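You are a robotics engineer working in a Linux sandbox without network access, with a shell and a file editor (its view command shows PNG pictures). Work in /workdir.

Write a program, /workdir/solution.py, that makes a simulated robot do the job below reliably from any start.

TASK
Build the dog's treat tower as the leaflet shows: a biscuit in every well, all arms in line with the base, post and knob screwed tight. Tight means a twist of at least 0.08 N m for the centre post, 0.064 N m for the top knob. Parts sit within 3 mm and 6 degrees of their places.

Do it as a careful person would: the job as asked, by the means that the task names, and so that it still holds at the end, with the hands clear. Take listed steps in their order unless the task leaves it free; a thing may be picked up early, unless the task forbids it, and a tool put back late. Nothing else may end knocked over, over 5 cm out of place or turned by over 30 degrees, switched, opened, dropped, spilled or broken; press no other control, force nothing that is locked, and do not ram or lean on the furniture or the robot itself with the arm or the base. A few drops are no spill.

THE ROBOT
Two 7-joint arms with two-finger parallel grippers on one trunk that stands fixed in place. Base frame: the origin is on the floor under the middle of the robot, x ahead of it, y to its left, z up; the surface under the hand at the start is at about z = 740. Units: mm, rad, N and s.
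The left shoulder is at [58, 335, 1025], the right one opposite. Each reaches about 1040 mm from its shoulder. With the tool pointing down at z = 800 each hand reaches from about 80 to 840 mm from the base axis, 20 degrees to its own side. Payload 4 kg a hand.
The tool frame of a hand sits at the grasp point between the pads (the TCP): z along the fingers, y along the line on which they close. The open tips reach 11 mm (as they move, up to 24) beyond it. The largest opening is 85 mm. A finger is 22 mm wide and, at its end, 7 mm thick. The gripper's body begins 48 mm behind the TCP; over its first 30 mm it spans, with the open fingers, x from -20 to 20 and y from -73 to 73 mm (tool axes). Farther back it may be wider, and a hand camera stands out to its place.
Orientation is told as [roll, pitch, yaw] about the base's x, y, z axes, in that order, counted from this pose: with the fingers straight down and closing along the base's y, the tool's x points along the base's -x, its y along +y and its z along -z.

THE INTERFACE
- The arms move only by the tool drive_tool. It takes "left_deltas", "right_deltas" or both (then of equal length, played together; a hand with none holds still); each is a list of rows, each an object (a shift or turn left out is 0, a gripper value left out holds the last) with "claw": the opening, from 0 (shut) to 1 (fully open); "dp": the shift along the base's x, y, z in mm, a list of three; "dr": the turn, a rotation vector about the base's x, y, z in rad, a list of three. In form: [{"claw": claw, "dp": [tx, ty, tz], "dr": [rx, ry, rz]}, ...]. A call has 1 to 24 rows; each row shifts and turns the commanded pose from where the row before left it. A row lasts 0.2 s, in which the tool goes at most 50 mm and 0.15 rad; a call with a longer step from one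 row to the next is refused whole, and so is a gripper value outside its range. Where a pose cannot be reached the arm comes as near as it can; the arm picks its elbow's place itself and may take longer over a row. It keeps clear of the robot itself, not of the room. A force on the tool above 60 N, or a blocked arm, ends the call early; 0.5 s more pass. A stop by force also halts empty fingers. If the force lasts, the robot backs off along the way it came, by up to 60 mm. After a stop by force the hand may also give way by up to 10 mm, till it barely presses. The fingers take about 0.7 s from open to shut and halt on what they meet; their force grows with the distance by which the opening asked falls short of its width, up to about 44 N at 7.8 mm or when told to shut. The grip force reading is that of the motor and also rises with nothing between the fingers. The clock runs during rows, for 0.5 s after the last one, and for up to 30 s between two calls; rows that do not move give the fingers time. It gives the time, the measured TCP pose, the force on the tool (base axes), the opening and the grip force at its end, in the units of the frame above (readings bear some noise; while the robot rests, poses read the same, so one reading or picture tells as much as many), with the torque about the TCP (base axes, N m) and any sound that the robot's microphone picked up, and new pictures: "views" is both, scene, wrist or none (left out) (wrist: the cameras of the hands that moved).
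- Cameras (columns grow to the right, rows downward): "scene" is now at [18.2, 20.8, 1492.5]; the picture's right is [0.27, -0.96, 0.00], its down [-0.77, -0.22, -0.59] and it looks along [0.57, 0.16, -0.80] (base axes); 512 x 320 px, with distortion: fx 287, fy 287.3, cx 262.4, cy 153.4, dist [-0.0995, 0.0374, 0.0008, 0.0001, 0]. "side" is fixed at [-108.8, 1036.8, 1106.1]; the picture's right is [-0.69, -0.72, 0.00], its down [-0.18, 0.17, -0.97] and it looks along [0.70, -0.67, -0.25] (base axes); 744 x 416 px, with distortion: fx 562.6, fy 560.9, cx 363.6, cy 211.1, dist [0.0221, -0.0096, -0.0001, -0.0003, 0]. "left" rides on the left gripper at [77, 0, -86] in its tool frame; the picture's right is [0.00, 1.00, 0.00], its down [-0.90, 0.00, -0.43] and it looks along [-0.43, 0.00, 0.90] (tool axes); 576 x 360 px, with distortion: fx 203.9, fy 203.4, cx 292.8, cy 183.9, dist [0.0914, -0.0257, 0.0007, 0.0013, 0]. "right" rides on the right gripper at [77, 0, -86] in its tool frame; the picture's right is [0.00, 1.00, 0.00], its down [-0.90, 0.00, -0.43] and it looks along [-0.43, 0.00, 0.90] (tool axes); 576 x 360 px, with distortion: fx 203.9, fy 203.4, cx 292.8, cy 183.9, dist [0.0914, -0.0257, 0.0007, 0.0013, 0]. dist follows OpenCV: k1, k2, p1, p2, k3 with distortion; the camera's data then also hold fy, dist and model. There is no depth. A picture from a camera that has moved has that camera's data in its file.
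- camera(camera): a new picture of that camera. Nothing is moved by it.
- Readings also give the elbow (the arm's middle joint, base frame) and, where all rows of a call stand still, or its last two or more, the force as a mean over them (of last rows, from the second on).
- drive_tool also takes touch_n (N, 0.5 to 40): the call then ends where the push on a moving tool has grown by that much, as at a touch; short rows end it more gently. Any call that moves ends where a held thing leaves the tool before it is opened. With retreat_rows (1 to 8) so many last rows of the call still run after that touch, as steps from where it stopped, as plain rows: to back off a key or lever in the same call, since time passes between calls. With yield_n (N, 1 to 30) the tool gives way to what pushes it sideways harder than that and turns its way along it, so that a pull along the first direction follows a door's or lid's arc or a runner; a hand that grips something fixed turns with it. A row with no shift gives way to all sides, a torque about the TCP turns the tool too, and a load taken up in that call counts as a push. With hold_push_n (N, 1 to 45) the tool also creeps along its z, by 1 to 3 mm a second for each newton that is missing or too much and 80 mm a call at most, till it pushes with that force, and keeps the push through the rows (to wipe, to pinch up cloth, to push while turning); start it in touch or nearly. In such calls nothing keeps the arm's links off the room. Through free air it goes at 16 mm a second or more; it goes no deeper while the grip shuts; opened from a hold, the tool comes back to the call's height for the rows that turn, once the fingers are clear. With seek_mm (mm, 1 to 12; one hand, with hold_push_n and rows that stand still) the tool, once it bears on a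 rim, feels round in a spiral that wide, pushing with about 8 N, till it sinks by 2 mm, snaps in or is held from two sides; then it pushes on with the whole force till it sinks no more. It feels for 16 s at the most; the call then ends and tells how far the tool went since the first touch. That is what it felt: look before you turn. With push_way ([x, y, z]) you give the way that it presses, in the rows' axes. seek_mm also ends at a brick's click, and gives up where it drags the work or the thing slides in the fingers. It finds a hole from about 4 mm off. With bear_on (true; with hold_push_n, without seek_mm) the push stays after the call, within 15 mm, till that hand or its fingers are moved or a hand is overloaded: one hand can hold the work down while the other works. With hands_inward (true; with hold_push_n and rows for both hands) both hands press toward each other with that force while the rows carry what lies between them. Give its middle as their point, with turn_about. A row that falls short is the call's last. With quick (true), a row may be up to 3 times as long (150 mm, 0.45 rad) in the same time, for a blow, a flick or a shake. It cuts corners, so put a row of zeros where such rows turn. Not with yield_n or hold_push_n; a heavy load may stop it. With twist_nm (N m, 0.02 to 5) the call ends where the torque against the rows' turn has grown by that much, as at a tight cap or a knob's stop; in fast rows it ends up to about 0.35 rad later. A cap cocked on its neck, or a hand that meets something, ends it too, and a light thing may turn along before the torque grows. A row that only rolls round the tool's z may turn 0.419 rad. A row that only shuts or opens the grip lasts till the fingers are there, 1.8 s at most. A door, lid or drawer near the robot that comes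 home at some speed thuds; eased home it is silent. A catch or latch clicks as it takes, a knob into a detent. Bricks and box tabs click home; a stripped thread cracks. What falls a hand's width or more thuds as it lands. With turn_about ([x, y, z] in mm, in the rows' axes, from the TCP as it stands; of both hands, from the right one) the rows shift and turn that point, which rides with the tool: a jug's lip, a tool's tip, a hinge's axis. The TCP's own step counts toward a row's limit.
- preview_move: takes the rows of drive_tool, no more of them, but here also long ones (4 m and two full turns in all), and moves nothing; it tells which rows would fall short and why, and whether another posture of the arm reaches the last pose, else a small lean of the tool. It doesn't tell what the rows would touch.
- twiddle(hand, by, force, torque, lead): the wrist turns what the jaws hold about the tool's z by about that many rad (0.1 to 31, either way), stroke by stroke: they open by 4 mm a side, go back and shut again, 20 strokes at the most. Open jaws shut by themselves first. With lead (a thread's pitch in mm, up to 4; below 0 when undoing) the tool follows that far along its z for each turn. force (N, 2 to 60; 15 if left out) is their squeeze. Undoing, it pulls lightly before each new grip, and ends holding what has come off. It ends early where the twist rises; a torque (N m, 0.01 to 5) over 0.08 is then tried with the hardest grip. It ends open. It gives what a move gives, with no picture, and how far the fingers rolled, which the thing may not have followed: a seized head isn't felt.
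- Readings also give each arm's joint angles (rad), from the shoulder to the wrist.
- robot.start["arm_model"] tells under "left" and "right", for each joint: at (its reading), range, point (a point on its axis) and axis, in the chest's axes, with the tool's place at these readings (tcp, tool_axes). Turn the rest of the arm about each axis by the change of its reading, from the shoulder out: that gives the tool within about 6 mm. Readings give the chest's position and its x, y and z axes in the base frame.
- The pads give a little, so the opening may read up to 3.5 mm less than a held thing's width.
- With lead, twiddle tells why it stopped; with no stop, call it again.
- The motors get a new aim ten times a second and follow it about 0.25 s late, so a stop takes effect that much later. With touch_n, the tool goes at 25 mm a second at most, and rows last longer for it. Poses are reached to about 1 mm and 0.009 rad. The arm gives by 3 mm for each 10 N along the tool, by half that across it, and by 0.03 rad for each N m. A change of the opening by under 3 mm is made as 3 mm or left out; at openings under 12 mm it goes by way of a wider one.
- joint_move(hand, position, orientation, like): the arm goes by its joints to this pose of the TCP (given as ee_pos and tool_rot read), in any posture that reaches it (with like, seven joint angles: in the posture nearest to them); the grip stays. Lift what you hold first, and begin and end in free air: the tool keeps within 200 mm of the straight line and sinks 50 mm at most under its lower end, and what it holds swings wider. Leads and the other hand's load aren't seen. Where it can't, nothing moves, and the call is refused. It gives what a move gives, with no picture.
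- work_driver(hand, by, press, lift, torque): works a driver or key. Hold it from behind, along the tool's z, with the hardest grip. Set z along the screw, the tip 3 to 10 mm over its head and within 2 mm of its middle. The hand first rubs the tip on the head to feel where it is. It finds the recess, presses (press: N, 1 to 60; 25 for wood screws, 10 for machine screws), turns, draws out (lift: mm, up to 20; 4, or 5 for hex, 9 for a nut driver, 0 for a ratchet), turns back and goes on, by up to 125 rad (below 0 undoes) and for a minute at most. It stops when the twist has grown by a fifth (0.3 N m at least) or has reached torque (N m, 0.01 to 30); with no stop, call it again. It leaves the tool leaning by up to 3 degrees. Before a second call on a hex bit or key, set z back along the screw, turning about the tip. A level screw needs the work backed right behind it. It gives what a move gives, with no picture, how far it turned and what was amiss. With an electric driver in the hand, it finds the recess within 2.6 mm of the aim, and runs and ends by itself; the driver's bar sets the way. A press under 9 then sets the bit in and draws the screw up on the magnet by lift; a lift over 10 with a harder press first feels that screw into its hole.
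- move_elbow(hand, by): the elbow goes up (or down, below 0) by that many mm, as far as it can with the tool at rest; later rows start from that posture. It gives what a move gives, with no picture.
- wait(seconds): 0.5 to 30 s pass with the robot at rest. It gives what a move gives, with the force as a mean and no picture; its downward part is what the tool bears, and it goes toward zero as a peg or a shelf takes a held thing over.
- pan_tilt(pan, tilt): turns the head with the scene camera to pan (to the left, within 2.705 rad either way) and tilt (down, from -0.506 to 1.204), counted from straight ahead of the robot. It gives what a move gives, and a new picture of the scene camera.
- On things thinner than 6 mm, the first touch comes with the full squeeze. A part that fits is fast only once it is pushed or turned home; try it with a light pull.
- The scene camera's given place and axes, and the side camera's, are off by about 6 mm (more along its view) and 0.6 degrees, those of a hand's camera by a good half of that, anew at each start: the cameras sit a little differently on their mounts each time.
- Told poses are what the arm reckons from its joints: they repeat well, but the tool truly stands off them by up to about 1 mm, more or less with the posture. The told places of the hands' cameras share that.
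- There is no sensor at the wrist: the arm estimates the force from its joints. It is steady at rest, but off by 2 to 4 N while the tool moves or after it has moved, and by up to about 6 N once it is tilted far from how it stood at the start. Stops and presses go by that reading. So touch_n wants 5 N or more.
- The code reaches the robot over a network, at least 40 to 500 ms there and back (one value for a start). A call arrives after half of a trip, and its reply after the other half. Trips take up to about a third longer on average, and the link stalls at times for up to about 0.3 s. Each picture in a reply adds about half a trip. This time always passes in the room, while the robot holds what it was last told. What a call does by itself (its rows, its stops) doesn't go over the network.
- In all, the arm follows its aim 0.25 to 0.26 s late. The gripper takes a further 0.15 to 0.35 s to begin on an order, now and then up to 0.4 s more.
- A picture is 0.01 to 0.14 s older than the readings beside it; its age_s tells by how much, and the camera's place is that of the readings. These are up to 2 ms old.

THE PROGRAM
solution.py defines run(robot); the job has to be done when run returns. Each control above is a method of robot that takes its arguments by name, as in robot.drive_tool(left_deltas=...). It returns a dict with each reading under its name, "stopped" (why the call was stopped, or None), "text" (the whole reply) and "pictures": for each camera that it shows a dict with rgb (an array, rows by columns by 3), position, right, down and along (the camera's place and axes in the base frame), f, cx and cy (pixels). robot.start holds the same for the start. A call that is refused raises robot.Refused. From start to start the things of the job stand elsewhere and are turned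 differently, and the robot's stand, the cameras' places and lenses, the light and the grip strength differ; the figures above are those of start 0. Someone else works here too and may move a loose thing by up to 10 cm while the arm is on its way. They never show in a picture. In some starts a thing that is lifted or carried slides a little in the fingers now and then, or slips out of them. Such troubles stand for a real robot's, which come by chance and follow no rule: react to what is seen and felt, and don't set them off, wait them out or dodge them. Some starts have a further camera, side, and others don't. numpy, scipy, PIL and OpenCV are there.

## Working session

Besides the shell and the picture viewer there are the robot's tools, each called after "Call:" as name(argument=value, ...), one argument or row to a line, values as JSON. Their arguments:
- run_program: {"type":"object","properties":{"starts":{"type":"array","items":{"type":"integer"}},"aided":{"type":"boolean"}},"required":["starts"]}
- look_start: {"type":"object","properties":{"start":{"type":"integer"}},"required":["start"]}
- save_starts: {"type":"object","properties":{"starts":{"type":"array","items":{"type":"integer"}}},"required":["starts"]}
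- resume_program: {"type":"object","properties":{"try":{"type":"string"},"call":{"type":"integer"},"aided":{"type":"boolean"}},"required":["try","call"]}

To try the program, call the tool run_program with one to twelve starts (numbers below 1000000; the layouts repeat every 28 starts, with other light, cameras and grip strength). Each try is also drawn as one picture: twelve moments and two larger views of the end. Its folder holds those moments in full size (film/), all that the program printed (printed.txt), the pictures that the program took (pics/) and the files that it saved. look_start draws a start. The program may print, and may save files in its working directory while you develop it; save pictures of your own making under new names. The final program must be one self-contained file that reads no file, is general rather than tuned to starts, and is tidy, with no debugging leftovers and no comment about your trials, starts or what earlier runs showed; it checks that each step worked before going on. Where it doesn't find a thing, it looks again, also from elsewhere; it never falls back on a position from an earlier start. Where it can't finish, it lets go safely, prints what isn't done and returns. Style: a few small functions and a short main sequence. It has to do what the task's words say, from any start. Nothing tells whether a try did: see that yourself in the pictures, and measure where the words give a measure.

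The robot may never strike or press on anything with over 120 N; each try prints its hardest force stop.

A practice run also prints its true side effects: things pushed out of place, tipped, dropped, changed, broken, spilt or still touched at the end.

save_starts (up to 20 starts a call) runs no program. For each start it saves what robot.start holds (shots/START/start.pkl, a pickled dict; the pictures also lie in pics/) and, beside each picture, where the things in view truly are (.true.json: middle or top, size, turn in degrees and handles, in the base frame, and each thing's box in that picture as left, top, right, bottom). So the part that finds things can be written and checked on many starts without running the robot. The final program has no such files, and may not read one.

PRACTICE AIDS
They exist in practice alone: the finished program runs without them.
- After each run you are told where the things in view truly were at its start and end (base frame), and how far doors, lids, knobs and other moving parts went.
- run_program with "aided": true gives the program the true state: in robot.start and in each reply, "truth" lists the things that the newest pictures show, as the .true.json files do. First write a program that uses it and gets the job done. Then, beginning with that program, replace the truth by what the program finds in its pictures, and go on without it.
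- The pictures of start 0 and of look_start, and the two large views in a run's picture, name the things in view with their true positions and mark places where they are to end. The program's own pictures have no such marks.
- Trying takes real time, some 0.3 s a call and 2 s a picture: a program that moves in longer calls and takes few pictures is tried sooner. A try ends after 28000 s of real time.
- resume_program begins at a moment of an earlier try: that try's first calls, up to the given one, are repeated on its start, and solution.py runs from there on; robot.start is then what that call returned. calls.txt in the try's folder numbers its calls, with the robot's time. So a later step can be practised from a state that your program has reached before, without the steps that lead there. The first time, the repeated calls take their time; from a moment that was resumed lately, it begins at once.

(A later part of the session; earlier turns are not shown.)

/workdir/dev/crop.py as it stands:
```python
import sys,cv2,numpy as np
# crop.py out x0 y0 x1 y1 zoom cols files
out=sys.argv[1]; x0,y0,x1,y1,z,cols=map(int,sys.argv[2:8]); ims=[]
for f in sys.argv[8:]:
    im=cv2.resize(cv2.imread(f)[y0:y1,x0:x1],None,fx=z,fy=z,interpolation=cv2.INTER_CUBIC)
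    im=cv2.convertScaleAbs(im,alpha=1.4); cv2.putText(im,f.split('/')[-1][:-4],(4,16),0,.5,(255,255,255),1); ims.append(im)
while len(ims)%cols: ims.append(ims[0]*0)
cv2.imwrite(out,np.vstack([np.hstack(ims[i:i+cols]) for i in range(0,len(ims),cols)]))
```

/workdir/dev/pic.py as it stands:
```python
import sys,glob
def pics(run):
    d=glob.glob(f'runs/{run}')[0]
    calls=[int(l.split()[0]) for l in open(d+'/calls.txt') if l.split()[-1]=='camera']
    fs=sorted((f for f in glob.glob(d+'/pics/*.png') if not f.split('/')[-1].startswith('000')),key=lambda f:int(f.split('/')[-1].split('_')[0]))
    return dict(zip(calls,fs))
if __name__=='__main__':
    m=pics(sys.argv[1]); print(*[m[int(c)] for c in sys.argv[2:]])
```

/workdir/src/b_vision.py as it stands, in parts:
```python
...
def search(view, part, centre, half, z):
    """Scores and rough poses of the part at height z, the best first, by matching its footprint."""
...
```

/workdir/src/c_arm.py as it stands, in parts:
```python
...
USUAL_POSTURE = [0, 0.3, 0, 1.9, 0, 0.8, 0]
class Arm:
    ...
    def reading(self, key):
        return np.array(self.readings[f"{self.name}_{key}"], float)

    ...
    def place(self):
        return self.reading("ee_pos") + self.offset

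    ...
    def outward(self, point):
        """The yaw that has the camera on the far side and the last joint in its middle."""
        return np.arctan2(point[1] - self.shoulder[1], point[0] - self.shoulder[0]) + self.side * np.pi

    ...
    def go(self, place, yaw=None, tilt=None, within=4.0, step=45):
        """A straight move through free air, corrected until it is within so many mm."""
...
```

```bash
cd /workdir && python3 - <<'E'
import glob,re,numpy as np,collections
D=collections.defaultdict(list); rims=collections.defaultdict(list); seen=collections.defaultdict(list)
for f in sorted(glob.glob('runs/0[23]*/log.txt')):
    last=None
    for l in open(f):
        m=re.search(r'\[(\d+) \d+\] load ([a-z ]+) ([\d.]+) \[(.*?)\](?: T\[(.*?)\] (.*))?',l)
        if m:
            v=np.array(m[4].split(),float); t=np.array(m[5].split(','),float) if m[5] else np.zeros(3)
            D[m[2]].append((f[5:-8],int(m[1]),float(m[3]),v,t,m[6])); last=m[2]
        m=re.search(r'\] rim (\S+)',l)
        if m: rims[last].append(float(m[1]))
        m=re.search(r'\] seen ([a-z ]+) ([\d.]+)',l)
        if m: seen[m[1]].append(float(m[2]))
for k,v in D.items():
    t=np.array([x[4] for x in v]); print(k,len(v),'z err pct',np.percentile(t[:,2],[1,10,50,90,99]).round(1),'share',np.percentile([x[2] for x in v],[1,10,50]).round(2), 'tilt sd',np.std([x[3][4] for x in v]).round(3))
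    for x in v:
        if abs(x[4][2]-np.median(t[:,2]))>2.8 or abs(x[3][0])>2.8 or abs(x[3][2])>2.8 or abs(x[3][4])>0.07:
            if x[0]!='030_start121': print('    ',*x)
for k,v in rims.items(): print(k,np.sort(v))
for k,v in seen.items(): print(k,np.sort(v)[:12])
E
```

```text
centre post 114 z err pct [-7.  -0.1  1.6  5.3 18.8] share [0.19 0.55 0.72] tilt sd 0.019
     020_start1 68 0.59 [-0.42  0.04  1.32  0.    0.04  0.    0.16] [1.5 1.5 5.2] 0
     021_start15 70 0.69 [-0.78  0.02  1.6   0.    0.04  0.    0.32] [0.4 0.6 5.8] 1
     021_start16 67 0.77 [-0.86  0.05  1.99  0.    0.05  0.    0.29] [2.  1.3 5.4] 0
     023_start25 53 0.5 [0.5  0.06 3.2  0.   0.05 0.   0.37] [-0.9 -0.2  3.8] 1
     023_start26 70 0.5 [ 0.42 -0.02 -0.06  0.   -0.01  0.   -0.03] [1.4 2.4 4.8] 3
     024_start29 67 0.74 [-0.27 -0.18 -0.63  0.   -0.02  0.   -0.06] [0.8 1.1 4.7] 1
     024_start29 70 0.85 [-0.41 -0.    1.17  0.    0.04  0.    0.07] [1.9 2.2 5.8] 0
     030_start113 67 0.67 [-0.48  0.05  1.28  0.    0.04  0.    0.14] [0.  0.6 5.2] 1
     030_start116 65 0.71 [-1.2  -0.17 -0.41  0.   -0.    0.    0.05] [1.9 1.4 5.1] 0
     030_start116 68 0.76 [-0.66  0.02  1.39  0.    0.04  0.    0.12] [2.5 2.4 7.1] 1
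blue tier 98 z err pct [-1.  -0.4  0.3  1.2  5.5] share [0.93 0.94 0.95] tilt sd 0.014
     020_start3 144 0.96 [ 0.3   0.24 -3.06 -0.   -0.07  0.    0.06] [-0.9  1.4  4.6] -0.1 4
     021_start13 178 0.96 [ 0.12  0.09 -3.16  0.   -0.09 -0.   -0.1 ] [0.3 1.5 9.7] 0.4 5
     023_start26 141 0.95 [ 0.17  0.35 -2.8   0.   -0.05  0.    0.06] [-1.6 -1.1  4.6] 0.4 3
     024_start12 127 0.96 [ 0.48  0.53 -1.68 -0.01 -0.04 -0.   -0.04] [-0.5  0.4  5.2] -0.3 2
     030_start119 151 0.95 [-0.11  0.1  -2.5   0.   -0.05 -0.   -0.24] [-1.1  1.   5.4] 0.1 3
biscuit 845 z err pct [-2.  -1.3 -0.5 30.3 70.4] share [0.69 0.88 1.  ] tilt sd 0.004
     020_start2 279 0.96 [ 0.18  0.01 -0.59  0.    0.    0.   -0.14] [-3.   1.1 50.5] 0
     020_start2 387 1.0 [ 0.39 -0.08 -1.14  0.    0.01  0.   -0.28] [-2.5  0.9 50. ] 0
     020_start2 411 1.0 [ 0.41  0.2  -0.87  0.    0.    0.   -0.23] [-0.3  0.7 69.9] 0
     020_start2 436 0.96 [ 0.29  0.15 -0.33  0.    0.    0.   -0.11] [-1.1  0.9 71.4] 0
     020_start3 407 1.0 [ 0.4  -0.07 -0.63  0.    0.01  0.   -0.16] [ 0.6 -1.5 50. ] 0
     020_start4 272 1.0 [ 0.1   0.16 -0.38  0.    0.    0.   -0.09] [ 1.1 -0.2 51.2] 0
     020_start4 297 1.0 [ 0.39 -0.05 -0.5   0.    0.01  0.   -0.15] [ 0.4 -0.4 51.6] 0
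     020_start4 428 0.96 [ 0.24 -0.05 -0.27  0.    0.    0.   -0.08] [-0.   0.7 50.9] 0
     020_start5 259 0.96 [ 0.33 -0.12 -0.52  0.    0.    0.   -0.16] [-0.4  1.2 50.5] 0
     020_start5 282 0.92 [ 0.31  0.13 -0.32  0.    0.    0.   -0.12] [-1.  -0.9 50.9] 0
     020_start5 407 1.0 [ 0.42 -0.05 -0.63  0.    0.01  0.   -0.19] [-0.4 -0.9 69.8] 0
     020_start7 300 1.0 [ 0.2  -0.35 -0.39  0.    0.    0.   -0.1 ] [-1.6 -0.4 50.4] 0
     020_start8 256 0.92 [ 0.28  0.08 -0.5   0.    0.    0.   -0.13] [-0.2 -0.9 50.2] 0
     020_start8 280 0.96 [ 0.35 -0.01 -0.42  0.    0.    0.   -0.13] [-0.2 -1.1 50.8] 0
     020_start8 303 0.96 [ 0.34  0.06 -1.1   0.    0.    0.   -0.26] [-1.4 -0.7 49.3] 0
     020_start8 364 1.0 [ 0.41 -0.17 -0.99  0.    0.    0.   -0.24] [-0.8 -0.7 73.3] 0
     020_start8 415 0.96 [ 0.29 -0.13 -0.43  0.    0.    0.   -0.11] [-0.5 -0.9 51.8] 0
     021_start10 288 0.57 [-0.08 -0.08 -0.2   0.    0.    0.   -0.03] [ 0.8 -0.2 49. ] 0
     021_start10 316 1.0 [ 0.4   0.11 -0.74  0.    0.    0.   -0.22] [-0.2  0.8 49.5] 0
     021_start11 326 0.85 [ 0.15 -0.07 -0.63  0.    0.    0.   -0.13] [ 0.4 -0.2 50.5] 0
     021_start11 405 1.0 [ 0.38 -0.04 -0.78  0.    0.    0.   -0.21] [ 0.1  0.  49.7] 0
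     021_start13 479 0.96 [ 0.11  0.26 -0.08  0.    0.    0.   -0.03] [ 1.5 -0.9 70.6] 0
     021_start14 297 0.91 [-0.07 -0.12 -0.15  0.    0.    0.   -0.02] [ 0.5 -0.4 49.8] 0
     021_start14 321 1.0 [ 0.73 -0.2   1.    0.    0.    0.    0.28] [-0.3  1.2 51.7] 0
     021_start14 405 1.0 [ 0.19  0.04 -0.3   0.    0.    0.   -0.1 ] [-1.  -0.2 70.3] 0
     021_start14 429 1.0 [ 0.34  0.03 -0.47  0.    0.    0.   -0.14] [-1.2  0.2 71.5] 0
     021_start15 328 0.92 [ 0.31  0.04 -0.66  0.    0.    0.   -0.19] [-0.2 -0.1 52. ] 0
     021_start16 272 0.88 [ 0.43  0.01 -0.66  0.    0.    0.   -0.2 ] [ 0.  -0.3 51.4] 0
     021_start16 320 0.91 [ 0.18 -0.07 -0.32  0.    0.    0.   -0.09] [-0.3  0.7 49.8] 0
     021_start17 281 0.88 [ 0.22  0.02 -0.56  0.    0.    0.   -0.14] [-0.4 -1.9 50.5] 0
     021_start17 331 0.92 [ 0.14 -0.14 -0.52  0.    0.    0.   -0.12] [ 2.1 -1.7 51. ] 0
     021_start19 267 0.96 [ 0.15 -0.07 -0.5   0.    0.    0.   -0.14] [ 0.1 -0.1 51.1] 0
     021_start20 457 1.0 [ 0.17 -0.13 -0.4   0.    0.    0.   -0.11] [-1.2 -0.2 69.3] 0
     021_start8 435 1.0 [ 0.28 -0.13 -0.4   0.    0.    0.   -0.11] [-1.4 -0.3 50.4] 0
     023_start22 410 1.0 [ 0.41 -0.15 -0.7   0.    0.    0.   -0.2 ] [-0.8 -0.3 50.7] 0
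     023_start23 374 1.0 [ 0.23 -0.28 -0.94  0.    0.01  0.   -0.25] [ 0.1 -1.1 51. ] 0
     023_start24 330 0.83 [-0.15  0.02 -0.64  0.    0.    0.   -0.12] [ 0.9  0.7 50.6] 0
     023_start24 378 0.91 [ 0.11  0.09 -0.09  0.   -0.    0.   -0.04] [ 1.4 -1.3 50.3] 0
     023_start24 429 1.0 [ 0.03  0.31 -0.97  0.    0.    0.   -0.23] [ 0.8 -0.9 68.9] 0
     023_start24 454 0.96 [ 0.2  -0.04 -0.1   0.    0.    0.   -0.05] [ 0.6 -1.  51. ] 0
     023_start24 478 1.0 [ 0.25  0.08 -0.26  0.    0.    0.   -0.09] [ 2.5 -0.5 70.7] 0
     023_start26 298 0.96 [ 0.38  0.05 -0.56  0.    0.    0.   -0.17] [-1.   0.3 50.7] 0
     023_start26 322 1.0 [ 0.1   0.11 -0.13  0.    0.    0.   -0.04] [-0.4  1.2 50.8] 0
     023_start27 378 0.88 [ 0.24  0.1  -0.48  0.    0.    0.   -0.13] [-0.4 -1.  49.7] 0
     023_start27 501 1.0 [ 0.22 -0.03 -0.43  0.    0.    0.   -0.12] [ 0.2 -1.6 70.7] 0
     024_start12 392 1.0 [ 0.35 -0.12 -0.35  0.    0.    0.   -0.11] [-0.4 -1.2 49.5] 0
     024_start18 319 1.0 [ 0.49 -0.07 -0.79  0.    0.    0.   -0.22] [-1.2  0.7 51.8] 0
     024_start18 402 0.92 [ 0.3  -0.32 -0.2   0.    0.    0.   -0.09] [-1.3  0.5 71.3] 0
     024_start29 295 0.92 [ 0.4   0.05 -0.7   0.    0.    0.   -0.19] [ 0.1 -0.6 51.5] 0
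     024_start29 319 0.88 [ 0.24  0.12 -0.74  0.    0.    0.   -0.17] [ 0.3  0.4 52. ] 0
     024_start29 395 0.96 [ 0.12 -0.29 -0.77  0.    0.    0.   -0.18] [-0.4 -0.3 69.9] 0
     024_start29 444 0.92 [ 0.32  0.03 -0.39  0.    0.    0.   -0.12] [-0.4  0.3 69.9] 0
     024_start30 347 1.0 [ 0.12 -0.01 -0.6   0.    0.    0.   -0.14] [-1.2 -0.2 50.2] 0
     024_start32 320 1.0 [ 0.46  0.09 -0.68  0.    0.    0.   -0.19] [-1.  -0.2 50.4] 0
     024_start32 346 0.92 [ 0.19  0.1  -0.43  0.    0.    0.   -0.1 ] [ 0.2 -1.5 50.6] 0
     024_start33 258 0.91 [ 0.29 -0.01 -0.59  0.    0.    0.   -0.16] [-0.2 -0.4 50.6] 0
     024_start33 283 0.88 [ 0.68  0.31 -0.13  0.    0.    0.   -0.13] [ 0.7 -0.1 51.2] 0
     024_start33 307 0.96 [ 0.69 -0.11 -0.61  0.    0.01  0.   -0.23] [ 0.9 -0.5 49.9] 0
     024_start33 403 1.0 [ 0.5  -0.14 -0.57  0.    0.01  0.   -0.19] [ 0.2 -0.8 70.5] 0
     024_start34 320 1.0 [ 0.19 -0.16 -0.09  0.    0.    0.   -0.04] [-1.7  0.  50.9] 0
     024_start35 278 0.89 [ 0.4  -0.04 -0.65  0.    0.    0.   -0.16] [ 0.2 -0.6 49.3] 0
     024_start35 382 1.0 [ 0.34  0.04 -0.5   0.    0.    0.   -0.13] [ 0.2 -0.3 49.3] 0
     024_start40 278 0.91 [ 0.12 -0.04 -0.3   0.    0.    0.   -0.08] [-1.1  0.4 51. ] 0
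     024_start40 354 1.0 [ 0.37  0.09 -0.79  0.    0.    0.   -0.23] [ 0.3 -1.5 51.1] 0
     024_start40 405 1.0 [ 0.29 -0.11 -0.74  0.    0.01  0.   -0.2 ] [-0.9  0.1 50.1] 0
     024_start46 341 0.92 [ 0.07  0.07  0.33  0.   -0.    0.    0.05] [-0.5 -0.4 50.4] 0
     024_start46 420 1.0 [ 0.36 -0.03 -0.71  0.    0.    0.   -0.19] [ 1.1 -0.2 50.5] 0
     024_start46 444 0.96 [ 0.17  0.09 -0.32  0.   -0.    0.   -0.08] [-0.3 -0.  70.3] 0
     030_start112 267 0.92 [-0.31  0.21 -0.29  0.   -0.    0.   -0.03] [-1.6 -0.4 51.3] 0
     030_start115 275 0.96 [ 0.27  0.05 -0.51  0.    0.    0.   -0.15] [ 0.8 -1.3 51.1] 0
     030_start115 299 1.0 [ 0.42  0.09 -0.43  0.    0.    0.   -0.16] [ 2.3 -1.1 50.4] 0
     030_start116 308 0.96 [ 0.43 -0.08 -0.61  0.    0.    0.   -0.19] [ 0.1 -1.  50.6] 0
     030_start116 331 1.0 [ 0.28 -0.02 -0.37  0.    0.    0.   -0.11] [-0.6 -0.2 51.1] 0
     030_start117 276 0.83 [ 0.22  0.01 -0.35  0.    0.    0.   -0.1 ] [-0.7 -1.4 51.9] 0
     030_start117 301 0.96 [-0.06 -0.08 -0.05  0.   -0.    0.   -0.  ] [ 0.  -0.2 51.2] 0
     030_start117 326 0.96 [ 0.67 -0.03 -0.96  0.    0.01  0.   -0.29] [ 0.4  0.2 49.5] 0
     030_start117 404 1.0 [ 0.25 -0.02 -0.41  0.    0.    0.   -0.11] [-1.8  0.3 51.7] 0
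     030_start117 428 1.0 [ 0.64 -0.   -1.02  0.    0.01  0.   -0.3 ] [ 1.  -0.3 69.6] 0
     030_start118 335 0.56 [-0.12 -0.12  0.32  0.   -0.    0.    0.08] [ 0.4 -1.  49.8] 0
     030_start119 440 0.96 [ 0.52 -0.09 -0.87  0.    0.    0.   -0.26] [-0.3  0.8 70.3] 0
     030_start120 301 0.85 [ 0.22  0.13 -0.36  0.    0.    0.   -0.09] [-2.   0.1 49.7] 0
     030_start120 405 1.0 [ 0.49  0.16 -1.11  0.    0.01  0.   -0.27] [-1.3 -0.7 69.8] 0
     030_start120 431 0.92 [ 0.35  0.07 -0.66  0.    0.    0.   -0.17] [-0.  -1.  49.7] 0
     030_start122 365 1.0 [ 0.35 -0.11 -0.5   0.    0.    0.   -0.16] [-1.8 -0.  51.6] 0
     030_start122 468 1.0 [ 0.32  0.01 -0.47  0.    0.    0.   -0.14] [-2.1  0.1 70.5] 0
yellow tier 95 z err pct [-0.8 -0.4  0.4  1.4  7.3] share [0.94 0.95 0.96] tilt sd 0.012
     020_start3 249 0.96 [ 0.23  0.01 -2.98 -0.   -0.07  0.    0.19] [-0.3  1.5  7.3] 0.3 3
     021_start10 237 0.96 [ 0.5  -0.2  -3.01  0.   -0.06 -0.01  0.13] [-2.3 -0.4  6.9] 0.2 4
     021_start13 301 0.95 [ 0.49 -0.   -2.78  0.   -0.06  0.   -0.07] [0.4 1.  7.5] 0.3 4
     030_start120 274 0.94 [-0.2   0.02  2.07  0.    0.04 -0.    0.22] [-0.1  0.6  3.7] -0.3 2
red tier 95 z err pct [-1.  -0.5  0.3  1.4  7.4] share [0.93 0.94 0.95] tilt sd 0.019
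     020_start5 331 0.93 [ 0.32  0.09 -2.83  0.   -0.03 -0.   -0.01] [-0.6 -0.7  1.7] -0.2 2
     020_start8 339 0.94 [-0.3   0.03  3.07  0.    0.07  0.    0.31] [ 0.2 -0.5  6.6] 0.2 4
     021_start8 359 0.93 [-0.44  0.22 -4.16  0.01 -0.07  0.    0.13] [0.2 0.  6.8] 0.1 4
     023_start22 384 0.95 [ 0.5  -0.05 -2.78 -0.   -0.06  0.   -0.02] [-0.8 -1.   6.5] 0.4 3
     024_start18 343 0.92 [ 1.62  0.21 -6.66 -0.   -0.14  0.   -0.3 ] [-0.3  0.4 17.3] 0.2 8
     024_start34 346 0.96 [ 0.48  0.13 -2.72 -0.   -0.04  0.   -0.09] [-0.1 -0.2  5.6] 0.0 3
green cover 88 z err pct [-1.1 -0.7 -0.   0.8  2.9] share [0.9  0.92 0.94] tilt sd 0.007
     024_start12 440 0.95 [ 0.58  0.03 -3.53  0.   -0.05  0.    0.  ] [ 0.7 -1.2  2.9] 0.4 3
     024_start18 450 0.94 [-0.52 -0.   -2.57  0.   -0.04 -0.   -0.08] [-0.6 -0.9  3.2] -0.3 2
spacer ring 86 z err pct [-0.4  0.4  1.   1.8  3.2] share [0.74 0.91 1.  ] tilt sd 0.001
top knob 90 z err pct [0. 0. 0. 0. 0.] share [0.49 0.53 0.67] tilt sd 0.004
     021_start8 516 0.78 [-0.44 -0.53 -4.2   0.    0.    0.   -0.43] [0. 0. 0.] None
     030_start119 520 0.68 [-0.07 -0.34 -3.19  0.    0.    0.   -0.39] [0. 0. 0.] None
centre post [-0.4 -0.3 -0.1  0.1  0.2  0.2  0.2  0.4  0.4  0.5  0.6  0.7  0.7  0.7
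  0.8  0.8  0.9  1.1  1.1  1.3  1.3  1.3  1.4  1.5  1.6  1.7  1.7  1.7
  2.   2.   2.3  2.3  2.4  2.5  2.9  2.9  3.   3.   3.1  3.3  3.4  3.8
  3.8  4.   4.4  4.8  5.2  5.5  5.8  6.   6.5 10.2 11.1 11.4]
top knob [-2.5 -2.1 -2.  -1.8 -1.7 -1.7 -1.6 -1.5 -1.5 -1.4 -1.4 -1.3 -1.3 -1.3
 -1.2 -1.2 -1.2 -1.2 -1.1 -1.  -1.  -1.  -1.  -1.  -1.  -0.9 -0.9 -0.8
 -0.7 -0.7 -0.7 -0.6 -0.4 -0.4 -0.3 -0.2 -0.2 -0.1 -0.1  0.   0.1  0.4]
centre post [0.26 0.29 0.48 0.56 0.97 1.   1.   1.   1.   1.   1.   1.  ]
blue tier [0.   0.   0.   0.   0.   0.   0.   0.97 0.97 0.97 0.97 0.97]
biscuit [0. 0. 0. 0. 0. 0. 0. 0. 0. 0. 0. 0.]
yellow tier [0.   0.   0.   0.   0.88 0.89 0.89 0.9  0.9  0.9  0.9  0.9 ]
red tier [0.   0.   0.   0.   0.   0.   0.81 0.81 0.81 0.81 0.81 0.82]
green cover [0.   0.   0.   0.   0.   0.   0.   0.   0.   0.   0.82 0.87]
spacer ring [0.   0.08 0.11 0.14 0.14 0.16 0.16 0.18 0.19 0.19 0.19 0.19]
top knob [0.82 0.85 0.87 0.87 0.89 0.91 0.91 0.91 0.91 0.91 0.91 0.91]
```

```bash
cd /workdir && python3 - <<'E'
import glob,re
for f in sorted(glob.glob('runs/02[34]*/log.txt')+glob.glob('runs/030*/log.txt')):
    s=open(f).read().split('===== putting on the centre post')[1].split('=====')[0]
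    g=re.search(r'grasp centre post .*?\] \[(.*?)\]',s)[1].split()[-1]
    h=re.search(r'hover centre post \S+ \[.*?\] T(\[.*?\])',s)[1]
    lo=re.findall(r'load centre post (\S+) \[(.*?)\] T(\[.*?\]) (\d+)',s)[:2]
    tw=re.search(r'tower .*? T(\[.*?\])',s)[1]
    fe=re.findall(r'feel \[.*?\] (\S+)',s)
    print(f[5:-8].replace('_start','/'),g,'h',h[:-6],*[f"|{[float(v.split()[k]) for k in (0,2,4)]} T{t}{k}" for sh,v,t,k in lo],'tw',tw[:-6],'rim',re.search(r'rim (\S+)',s)[1],fe[:3])
E
python3 dev/pic.py 030_start113 64 67;  python3 dev/pic.py 030_start121 66 69; python3 dev/pic.py 030_start116 65 68
```

```text
023/14 0.1 h [-0.2, -0.5 |[-0.48, 0.09, -0.0] T[0.5, -0.0, -0.4]0 |[-0.22, 0.7, 0.02] T[1.0, -0.1, 0.8]0 tw [1.6, 1.0 rim 1.3 ['-3.0']
023/15 0.1 h [-2.8, -0.5 |[-1.64, -0.18, -0.0] T[-1.0, 0.5, 2.7]0 |[-0.05, 0.07, -0.01] T[0.0, 0.8, 2.8]0 tw [-0.7, 0.2 rim 2.9 ['-3.2']
023/22 0. h [-0.7, -0.8 |[-0.53, 0.11, -0.0] T[-0.3, -0.5, -0.2]0 |[-0.41, 0.74, 0.01] T[0.2, 0.5, 0.3]1 tw [-0.3, -0.7 rim 0.2 ['-2.9']
023/23 0. h [-1.4, -0.4 |[-1.02, 0.07, -0.0] T[-0.0, 0.3, 2.1]1 |[-0.16, 0.47, -0.0] T[0.5, -0.3, 2.7]0 tw [-0.3, -1.2 rim 1.4 ['-2.8']
023/24 0. h [-0.7, -1.5 |[-0.8, 0.6, 0.01] T[1.3, -0.7, 0.8]0 |[-1.1, 2.41, 0.05] T[2.3, 0.1, 2.5]0 tw [1.7, -1.1 rim 2.3 ['-2.9']
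023/25 0. h [-1.0, 0.9 |[-0.33, 0.75, 0.01] T[0.1, 0.5, 0.5]0 |[0.5, 3.2, 0.05] T[-0.9, -0.2, 3.8]1 tw [-0.8, 0.1 rim 4.4 ['-3.6']
023/26 0.25 h [-0.7, 0.8 |[0.41, -0.94, -0.05] T[0.6, 1.3, 4.4]1 |[0.42, -0.06, -0.01] T[1.4, 2.4, 4.8]3 tw [-1.2, 0.4 rim 3.8 ['-3.1']
023/27 0. h [-1.1, -1.2 |[-0.62, 0.41, 0.01] T[-0.4, -0.1, 0.6]0 |[-0.3, 0.25, 0.0] T[-0.9, -0.2, 1.0]0 tw [-0.3, 0.1 rim 1.5 ['-2.8']
024/12 0. h [-0.2, -1.0 |[-0.86, 0.72, 0.02] T[1.2, -0.3, 1.1]0 |[-0.25, 0.22, 0.0] T[0.1, -0.7, 1.5]1 tw [0.3, -0.6 rim 1.1 ['-2.8']
024/14 0.1 h [0.6, -0.5 |[-0.04, 0.3, 0.0] T[1.1, 1.4, 0.2]1 |[-0.03, 0.23, 0.0] T[1.0, -0.2, 0.4]0 tw [0.4, 2.1 rim 0.7 ['-0.3', '-2.6']
024/18 0.2 h [-1.6, -0.5 |[0.23, -0.15, -0.01] T[-0.5, -0.3, 0.4]0 |[0.06, -0.0, -0.0] T[-0.6, -0.4, 1.0]0 tw [-1.0, -0.4 rim 0.7 ['-2.9']
024/29 0.15 h [0.3, 1.3 |[-0.27, -0.63, -0.02] T[0.8, 1.1, 4.7]1 |[-0.41, 1.17, 0.04] T[1.9, 2.2, 5.8]0 tw [0.2, 0.1 rim 6.0 ['-2.8']
024/30 0. h [-0.5, 0.2 |[-0.9, 0.23, 0.0] T[1.2, 1.1, 2.8]0 |[-0.46, 0.71, 0.01] T[1.6, 0.4, 4.1]0 tw [1.0, 0.2 rim 3.8 ['-2.8']
024/31 0.2 h [-0.2, 0.8 |[-0.92, -0.71, -0.02] T[0.7, 1.2, 3.6]0 |[0.16, -0.21, -0.01] T[1.9, 1.2, 2.8]1 tw [0.1, -0.6 rim 3.3 ['-2.7']
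024/32 0.1 h [-2.1, -0.9 |[-1.11, -0.04, 0.01] T[-0.1, -0.2, 3.0]0 |[-0.15, 0.17, 0.0] T[-0.4, -0.2, 3.5]1 tw [-0.9, -0.0 rim 3.0 ['-2.7']
024/33 0. h [1.7, -1.4 |[-0.28, 0.2, -0.0] T[2.2, -0.4, 0.1]0 |[-0.43, 0.74, 0.01] T[2.4, 0.5, 1.6]0 tw [1.9, 0.2 rim 1.3 ['-3.1']
024/34 0. h [-1.5, -0.5 |[-0.36, 0.29, -0.0] T[-0.7, -0.6, -0.2]0 |[-0.12, 0.42, -0.0] T[-0.8, 0.2, 0.3]0 tw [-0.3, -0.3 rim -0.4 ['-3.0']
024/35 0.2 h [0.0, -0.3 |[-0.26, -0.33, -0.01] T[0.5, -0.1, 2.1]0 |[0.02, 0.04, -0.0] T[1.0, 0.7, 2.8]1 tw [0.6, -0.6 rim 2.5 ['-2.9']
024/40 0. h [-1.4, -1.0 |[-0.24, 0.02, -0.0] T[-0.8, -0.5, -0.1]1 |[0.07, 0.08, -0.01] T[-0.8, 0.1, 0.3]1 tw [-0.7, -0.7 rim 0.1 ['-3.0']
024/46 0.2 h [-0.5, 0.7 |[-0.52, -0.45, -0.02] T[1.1, 0.9, 2.6]0 |[0.05, 0.05, -0.0] T[2.4, 1.0, 2.4]1 tw [0.3, 0.8 rim 2.0 ['-3.0']
030/101 0. h [-2.9, -1.1 |[-2.39, 0.07, 0.0] T[-0.6, -1.2, -0.3]0 |[-0.72, 1.36, 0.02] T[0.0, -0.3, 1.5]0 tw [-0.8, -0.2 rim 1.6 ['-2.9']
030/112 0. h [-1.7, 1.1 |[-0.4, 0.13, -0.0] T[-1.5, 0.9, -0.0]0 |[-0.34, 0.75, 0.01] T[-0.7, 1.6, 0.3]0 tw [-1.3, 1.0 rim 0.6 ['-3.0']
030/113 0.15 h [-1.2, 0.7 |[-0.18, 0.03, 0.0] T[-0.2, 0.3, 3.2]0 |[-0.48, 1.28, 0.04] T[0.0, 0.6, 5.2]1 tw [-1.8, -0.6 rim 4.8 ['-0.3', '-0.4', '-0.5']
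030/114 0. h [-2.3, -1.0 |[-2.44, 0.17, 0.01] T[0.3, -0.8, 1.1]1 |[-0.54, 0.87, 0.01] T[1.2, -0.3, 1.9]0 tw [1.2, -1.5 rim 1.3 ['-2.9']
030/115 0.2 h [1.6, -1.1 |[0.64, -0.6, -0.03] T[2.9, -0.4, 3.5]0 |[0.28, -0.09, -0.01] T[3.4, 0.5, 3.6]2 tw [1.0, -0.7 rim 3.1 ['-3.0']
030/116 0.1 h [-0.4, 0.8 |[-1.2, -0.41, -0.0] T[1.9, 1.4, 5.1]0 |[-0.66, 1.39, 0.04] T[2.5, 2.4, 7.1]1 tw [0.2, 0.2 rim 6.5 ['-3.0']
030/117 0. h [-2.1, 0.3 |[-1.19, 0.04, -0.01] T[-0.9, 0.1, 1.4]0 |[-0.2, 0.5, -0.0] T[-0.3, 0.6, 2.2]0 tw [-0.3, 0.5 rim 2.0 ['-3.0']
030/118 0. h [-0.4, -0.3 |[-0.69, 0.22, -0.0] T[0.3, -0.2, 0.1]0 |[-0.74, 2.26, 0.04] T[1.3, -0.0, 2.7]1 tw [0.3, -0.7 rim 2.3 ['-3.2']
030/119 0.2 h [-0.7, 1.1 |[-0.34, -0.66, -0.03] T[1.0, 0.9, 3.1]0 |[0.25, 0.02, -0.0] T[1.7, 2.3, 2.6]1 tw [0.1, 0.8 rim 3.0 ['-3.2']
030/120 0. h [0.2, -2.0 |[-0.26, 0.15, -0.01] T[2.1, -1.8, 0.4]0 |[-0.1, 0.41, 0.0] T[2.2, -1.1, 0.3]1 tw [2.7, -1.8 rim 0.4 ['-3.1']
030/121 0. h [-1.3, -0.6 |[-4.15, -2.42, -0.0] T[3.0, 2.7, 11.5]0 |[-0.37, 0.13, 0.02] T[3.3, 3.4, 11.7]1 tw [-0.9, 0.2 rim 11.1 ['-0.0', '-0.1', '-0.1']
030/122 0.05 h [-1.7, 0.7 |[-0.87, 0.01, -0.0] T[-1.5, 1.2, 3.9]1 |[-0.17, 0.24, -0.0] T[-0.4, 1.5, 3.9]0 tw [-1.9, 0.1 rim 3.4 ['-2.9']
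runs/030_start113/pics/080_right.png runs/030_start113/pics/084_right.png
runs/030_start121/pics/082_right.png runs/030_start121/pics/086_right.png
runs/030_start116/pics/082_right.png runs/030_start116/pics/085_right.png
```

```bash
cd /workdir && python3 dev/crop.py v/a.png 232 140 352 340 3 5 runs/030_start113/pics/080_right.png runs/030_start113/pics/084_right.png runs/030_start121/pics/082_right.png runs/030_start121/pics/086_right.png runs/030_start116/pics/085_right.png
```

```text
(no output)
```

View /workdir/v/a.png

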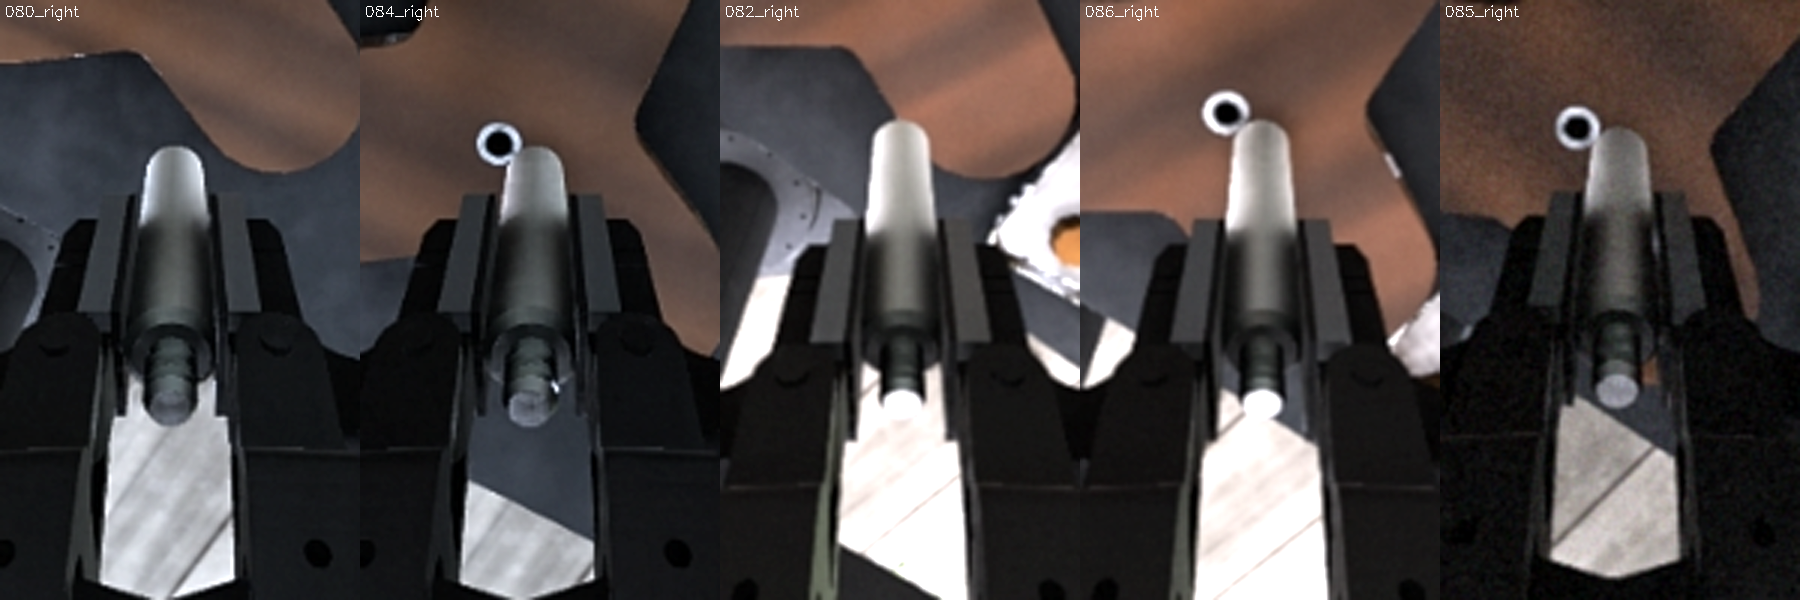

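```bash
cd /workdir && python3 - <<'E'
import glob,re
for f in sorted(glob.glob('runs/02[34]*/log.txt')+glob.glob('runs/030*/log.txt')):
    s=open(f).read().split('===== putting on the top knob')
    if len(s)<2: continue
    s=s[1].split('=====')[0]
    g=re.search(r'grasp top knob .*?\] \[(.*?)\]',s)[1].split()[-1]
    lo=re.findall(r'load top knob (\S+) \[(.*?)\]',s)[:2]
    fe=re.findall(r'feel \[.*?\] (\S+)',s)
    print(f[5:-8].replace('_start','/'),g,re.search(r'grip \S+ \S+ (.*)',s)[1],*[f"|{sh} {[float(v.split()[k]) for k in (0,2,6)]}" for sh,v in lo],'rim',re.search(r'rim (\S+)',s)[1],fe[:3])
E
```

```text
023/15 0. [-0.5 0.6 -0.5] |0.84 [0.73, -0.4, -0.1] |0.86 [0.08, 0.21, 0.02] rim -0.6 ['-3.6']
023/22 0. [-0.3 -0.3 0.4] |0.79 [0.55, -0.98, -0.17] |0.79 [0.29, -0.56, -0.09] rim -1.2 ['-3.4']
023/23 0. [ 0.1 0.5 -0.3] |0.55 [0.36, -0.74, -0.12] |0.61 [0.23, -0.47, -0.08] rim -1.0 ['-3.5']
023/24 0. [ 0.7 -0.2 0.1] |0.65 [-0.32, -0.5, -0.03] |0.71 [0.14, 0.07, -0.01] rim 0.1 ['-3.4']
023/27 0. [-0.5 0.3 1. ] |0.57 [0.16, -0.65, -0.09] |0.62 [0.36, -0.84, -0.12] rim -1.8 ['-3.4']
024/12 0. [-1.1 0.2 -0.2] |0.67 [0.81, -0.95, -0.16] |0.57 [0.35, -0.8, -0.12] rim -1.0 ['-3.2']
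024/14 0.15 [-0.2 0.2 -0.6] |1.0 [0.07, -0.78, -0.13] |0.98 [0.29, -0.26, -0.07] rim -0.9 ['-3.6']
024/18 0. [-0.2 -0.4 -0.1] |0.59 [0.4, -1.16, -0.16] |0.66 [0.2, -0.21, -0.04] rim -1.4 ['-3.3']
024/29 0. [-0.5 0.6 0.6] |0.54 [0.64, -1.05, -0.18] |0.51 [0.27, -0.28, -0.06] rim 0.0 ['-3.2']
024/30 0. [-0.7 -0.5 -0.4] |0.5 [0.59, -0.02, -0.05] |0.76 [0.3, -0.95, -0.17] rim -1.0 ['-3.3']
024/31 0. [-0.2 0.6 0.1] |0.76 [0.19, -1.23, -0.16] |0.74 [0.3, -0.28, -0.06] rim -1.6 ['-3.7']
024/32 0. [ 0.2 -0.2 0.4] |0.63 [0.17, -1.47, -0.18] |0.67 [-0.04, -0.07, -0.0] rim -1.5 ['-3.5']
024/33 0. [ 0.5 -0.1 -0.1] |0.61 [0.25, -0.99, -0.14] |0.7 [0.49, -0.63, -0.12] rim -2.1 ['-3.1']
024/34 0. [-0.1 -0.3 0.4] |0.67 [0.33, -0.62, -0.1] |0.71 [0.2, -0.64, -0.1] rim -0.7 ['-3.6']
024/35 0. [-0.4 0.6 -0.3] |0.62 [1.17, -0.47, -0.13] |0.57 [0.39, -0.96, -0.12] rim -1.0 ['-3.7']
024/40 0. [-0.3 -0. -0.7] |0.57 [0.34, -1.1, -0.16] |0.51 [-0.07, 0.11, 0.02] rim -1.0 ['-3.6']
024/46 0. [-0.2 0.2 0.6] |0.74 [0.34, -0.44, -0.08] |0.75 [0.41, -0.19, -0.06] rim -1.2 ['-3.4']
030/112 0. [-0.3 -0.2 0. ] |0.94 [0.31, -0.28, -0.06] |0.94 [0.18, 0.06, -0.0] rim -0.2 ['-3.4']
030/114 0. [ 0.3 -0.1 0.1] |0.45 [-0.18, -0.13, 0.01] |0.5 [0.21, -0.08, -0.04] rim 0.4 ['-3.3']
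030/115 0. [ 0.5 -0.2 0.1] |0.54 [0.11, -0.81, -0.11] |0.62 [0.53, -1.3, -0.22] rim -1.2 ['-3.4']
030/116 0. [-0.6 -0.4 -0.3] |0.69 [0.24, -0.98, -0.14] |0.75 [0.23, -0.11, -0.03] rim -1.7 ['-3.1']
030/117 0. [-0.2 -0.3 0.3] |0.7 [-0.23, -0.37, -0.02] |0.65 [0.31, 0.06, -0.02] rim -0.3 ['-3.4']
030/118 0. [-0.7 0.5 0.2] |0.61 [0.94, -0.05, -0.09] |0.53 [0.18, -0.37, -0.06] rim -0.1 ['-3.3']
030/119 0. [-0.1 0.  0.7] |0.68 [-0.07, -3.19, -0.39] |0.69 [0.64, -1.34, -0.21] rim -0.4 ['-3.2']
030/120 0. [-0.1 -0.2 0.2] |0.81 [-0.13, -0.34, -0.03] |0.79 [0.22, -0.17, -0.04] rim -0.7 ['-3.4']
030/122 0.2 [-1. -0.3 -0.6] |0.63 [1.28, -1.24, -0.24] |0.63 [0.33, -0.33, -0.07] rim -1.4 ['-3.3']
```

```bash
cd /workdir && cat > dev/exp_unwind.py <<'E'
def dbg(*a): print(*a)
def maybe_drop(a,r,o): return r
def show(arm,t): print(t, arm.place.round(), round(arm.yaw,2), round(arm.tilt,2), arm.reading('joint angles'), arm.reading('elbow'), arm.reading('grip_width'), arm.readings['clock'])
def run(robot):
    arm=Arm(robot,'left',dict(robot.start)); show(arm,'start')
    def jm(like,t):
        try:
            arm.readings.update(robot.joint_move(hand='left',position=arm.reading('ee_pos').tolist(),orientation=arm.reading('tool_rot').tolist(),like=[float(x) for x in like])); show(arm,'OK '+t); return True
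        except robot.Refused as e: print('refused',t,e)
    for x,tilt in ((440,.2),(410,.2),(380,.25),(360,.3),(340,.35)):
        p=arm.shoulder+[x,110,-45]; arm.go(p,arm.outward(p),tilt); show(arm,'at')
        if jm(USUAL_POSTURE,'usual'): break
    p=np.array([550,30,920.]); arm.go(p,arm.outward(p),.35); show(arm,'over')
E
cat src/a_parts.py src/b_vision.py src/c_arm.py dev/exp_unwind.py > solution.py; python3 - <<'E'
import glob,re,collections,numpy as np
S=collections.defaultdict(list)
for f in glob.glob('/workdir/runs/02[134]*/log.txt')+glob.glob('/workdir/runs/030*/log.txt'):
    for m in re.finditer(r'\] seen ([a-z ]+) ([\d.]+) ',open(f).read()): S[m[1]].append(float(m[2]))
for k,v in S.items(): print(k,len(v),[x for x in sorted(v) if .3<x<.85])
E
```

```text
centre post 46 [0.48, 0.56]
blue tier 58 []
biscuit 390 [0.35, 0.4, 0.45, 0.45, 0.55, 0.55, 0.6, 0.6, 0.63, 0.64, 0.65, 0.65, 0.65, 0.65, 0.67, 0.67, 0.68, 0.68, 0.68, 0.69, 0.69, 0.69, 0.69, 0.69, 0.69, 0.69, 0.7, 0.7, 0.71, 0.72, 0.72, 0.72, 0.72, 0.73, 0.73, 0.73, 0.73, 0.74, 0.74, 0.74, 0.75, 0.75, 0.75, 0.75, 0.76, 0.77, 0.77, 0.77, 0.77, 0.77, 0.78, 0.78, 0.79, 0.79, 0.79, 0.8, 0.8, 0.8, 0.8, 0.8, 0.8, 0.81, 0.81, 0.81, 0.81, 0.81, 0.81, 0.81, 0.81, 0.82, 0.83, 0.83, 0.84]
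yellow tier 43 []
red tier 52 [0.81, 0.81, 0.81, 0.81, 0.81, 0.82, 0.83, 0.83, 0.83, 0.84, 0.84, 0.84, 0.84]
green cover 45 [0.82]
spacer ring 48 [0.78, 0.81, 0.81, 0.81, 0.84, 0.84]
top knob 35 [0.82]
```

Call:
resume_program(
  try="030_start101",
  call=224,
)

```text
start 101: the program ran to its end; ended at 340 s after 11 calls; force stops 0; side effects: tt yellow is still touched; picture: runs/031_start101/film.png
truly, at the start (base frame, mm): puzzle base middle [616.0, 21.0, 755.0], turned -89.0 degrees; blue tier middle [616.0, 484.0, 750.0], turned -161.0 degrees; round biscuit middle [413.0, -196.0, 750.0], turned -82.0 degrees; round biscuit middle [420.0, -251.0, 750.0], turned -65.0 degrees; round biscuit middle [428.0, -307.0, 750.0], turned -48.0 degrees; yellow tier middle [464.0, 278.0, 750.0], turned -89.0 degrees; round biscuit middle [452.0, -190.0, 750.0], turned -42.0 degrees; round biscuit middle [460.0, -246.0, 750.0], turned -25.0 degrees; round biscuit middle [467.0, -301.0, 750.0], turned -8.0 degrees; red tier middle [688.0, 245.0, 750.0], turned -28.0 degrees; round biscuit middle [492.0, -185.0, 750.0], turned -2.0 degrees; round biscuit middle [499.0, -241.0, 750.0], turned 15.0 degrees; round biscuit middle [507.0, -296.0, 750.0], turned 32.0 degrees; green cover middle [685.0, -192.0, 746.0], turned -179.0 degrees; spacer ring middle [483.0, -396.0, 745.0], turned -131.0 degrees; centre post middle [644.0, -360.0, 795.0], turned -77.0 degrees
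truly, at the end (base frame, mm): puzzle base middle [616.0, 20.0, 755.0], turned -93.0 degrees; blue tier middle [589.0, 7.0, 780.0], turned 147.0 degrees; round biscuit middle [413.0, -196.0, 750.0], turned -82.0 degrees; round biscuit middle [420.0, -251.0, 750.0], turned -65.0 degrees; round biscuit middle [428.0, -307.0, 750.0], turned -48.0 degrees; yellow tier middle [602.0, 12.0, 905.0], turned -62.0 degrees; round biscuit middle [563.0, -34.0, 782.0], turned -4.0 degrees; round biscuit middle [460.0, -246.0, 750.0], turned -25.0 degrees; round biscuit middle [467.0, -301.0, 750.0], turned -8.0 degrees; red tier middle [688.0, 245.0, 750.0], turned -28.0 degrees; round biscuit middle [568.0, 80.0, 782.0], turned 105.0 degrees; round biscuit middle [665.0, 18.0, 782.0], turned 1.0 degrees; round biscuit middle [507.0, -296.0, 750.0], turned 32.0 degrees; green cover middle [685.0, -192.0, 746.0], turned -179.0 degrees; spacer ring middle [483.0, -396.0, 745.0], turned -131.0 degrees; centre post middle [598.0, 21.0, 813.0], turned -46.0 degrees
start [498. 444. 978.] 3.39 0.2 [ 2.068 -0.428  2.075  1.817  0.503  0.956 -0.422] [ 154.   472.  1409.9] 54.1 332.1
at [498. 445. 980.] 3.38 0.2 [ 2.061 -0.426  2.072  1.813  0.501  0.96  -0.415] [ 152.9  472.  1410. ] 54.1 332.9
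refused usual it found no way there; nothing moved
at [468. 444. 979.] 3.41 0.2 [ 1.953 -0.365  2.016  1.895  0.445  0.923 -0.389] [ 128.1  458.9 1420. ] 54.1 333.8
refused usual it found no way there; nothing moved
at [438. 445. 980.] 3.42 0.25 [ 1.752 -0.246  1.904  2.023  0.36   0.815 -0.309] [  91.   421.9 1433.9] 54.1 334.6
refused usual it found no way there; nothing moved
at [418. 444. 980.] 3.44 0.3 [ 1.501 -0.098  1.789  2.121  0.14   0.705 -0.086] [  70.9  366.  1443.9] 54.1 335.5
refused usual it found no way there; nothing moved
at [399. 446. 981.] 3.46 0.35 [ 1.48   0.166  2.03   2.21  -0.353  0.686  0.452] [  81.   256.1 1438.9] 54.1 337.1
refused usual it found no way there; nothing moved
over [550.  28. 919.] 2.59 0.35 [ 1.082  0.635  0.846  1.67  -0.749  0.782  0.611] [ 185.   110.1 1360.9] 54.1 339.8
```

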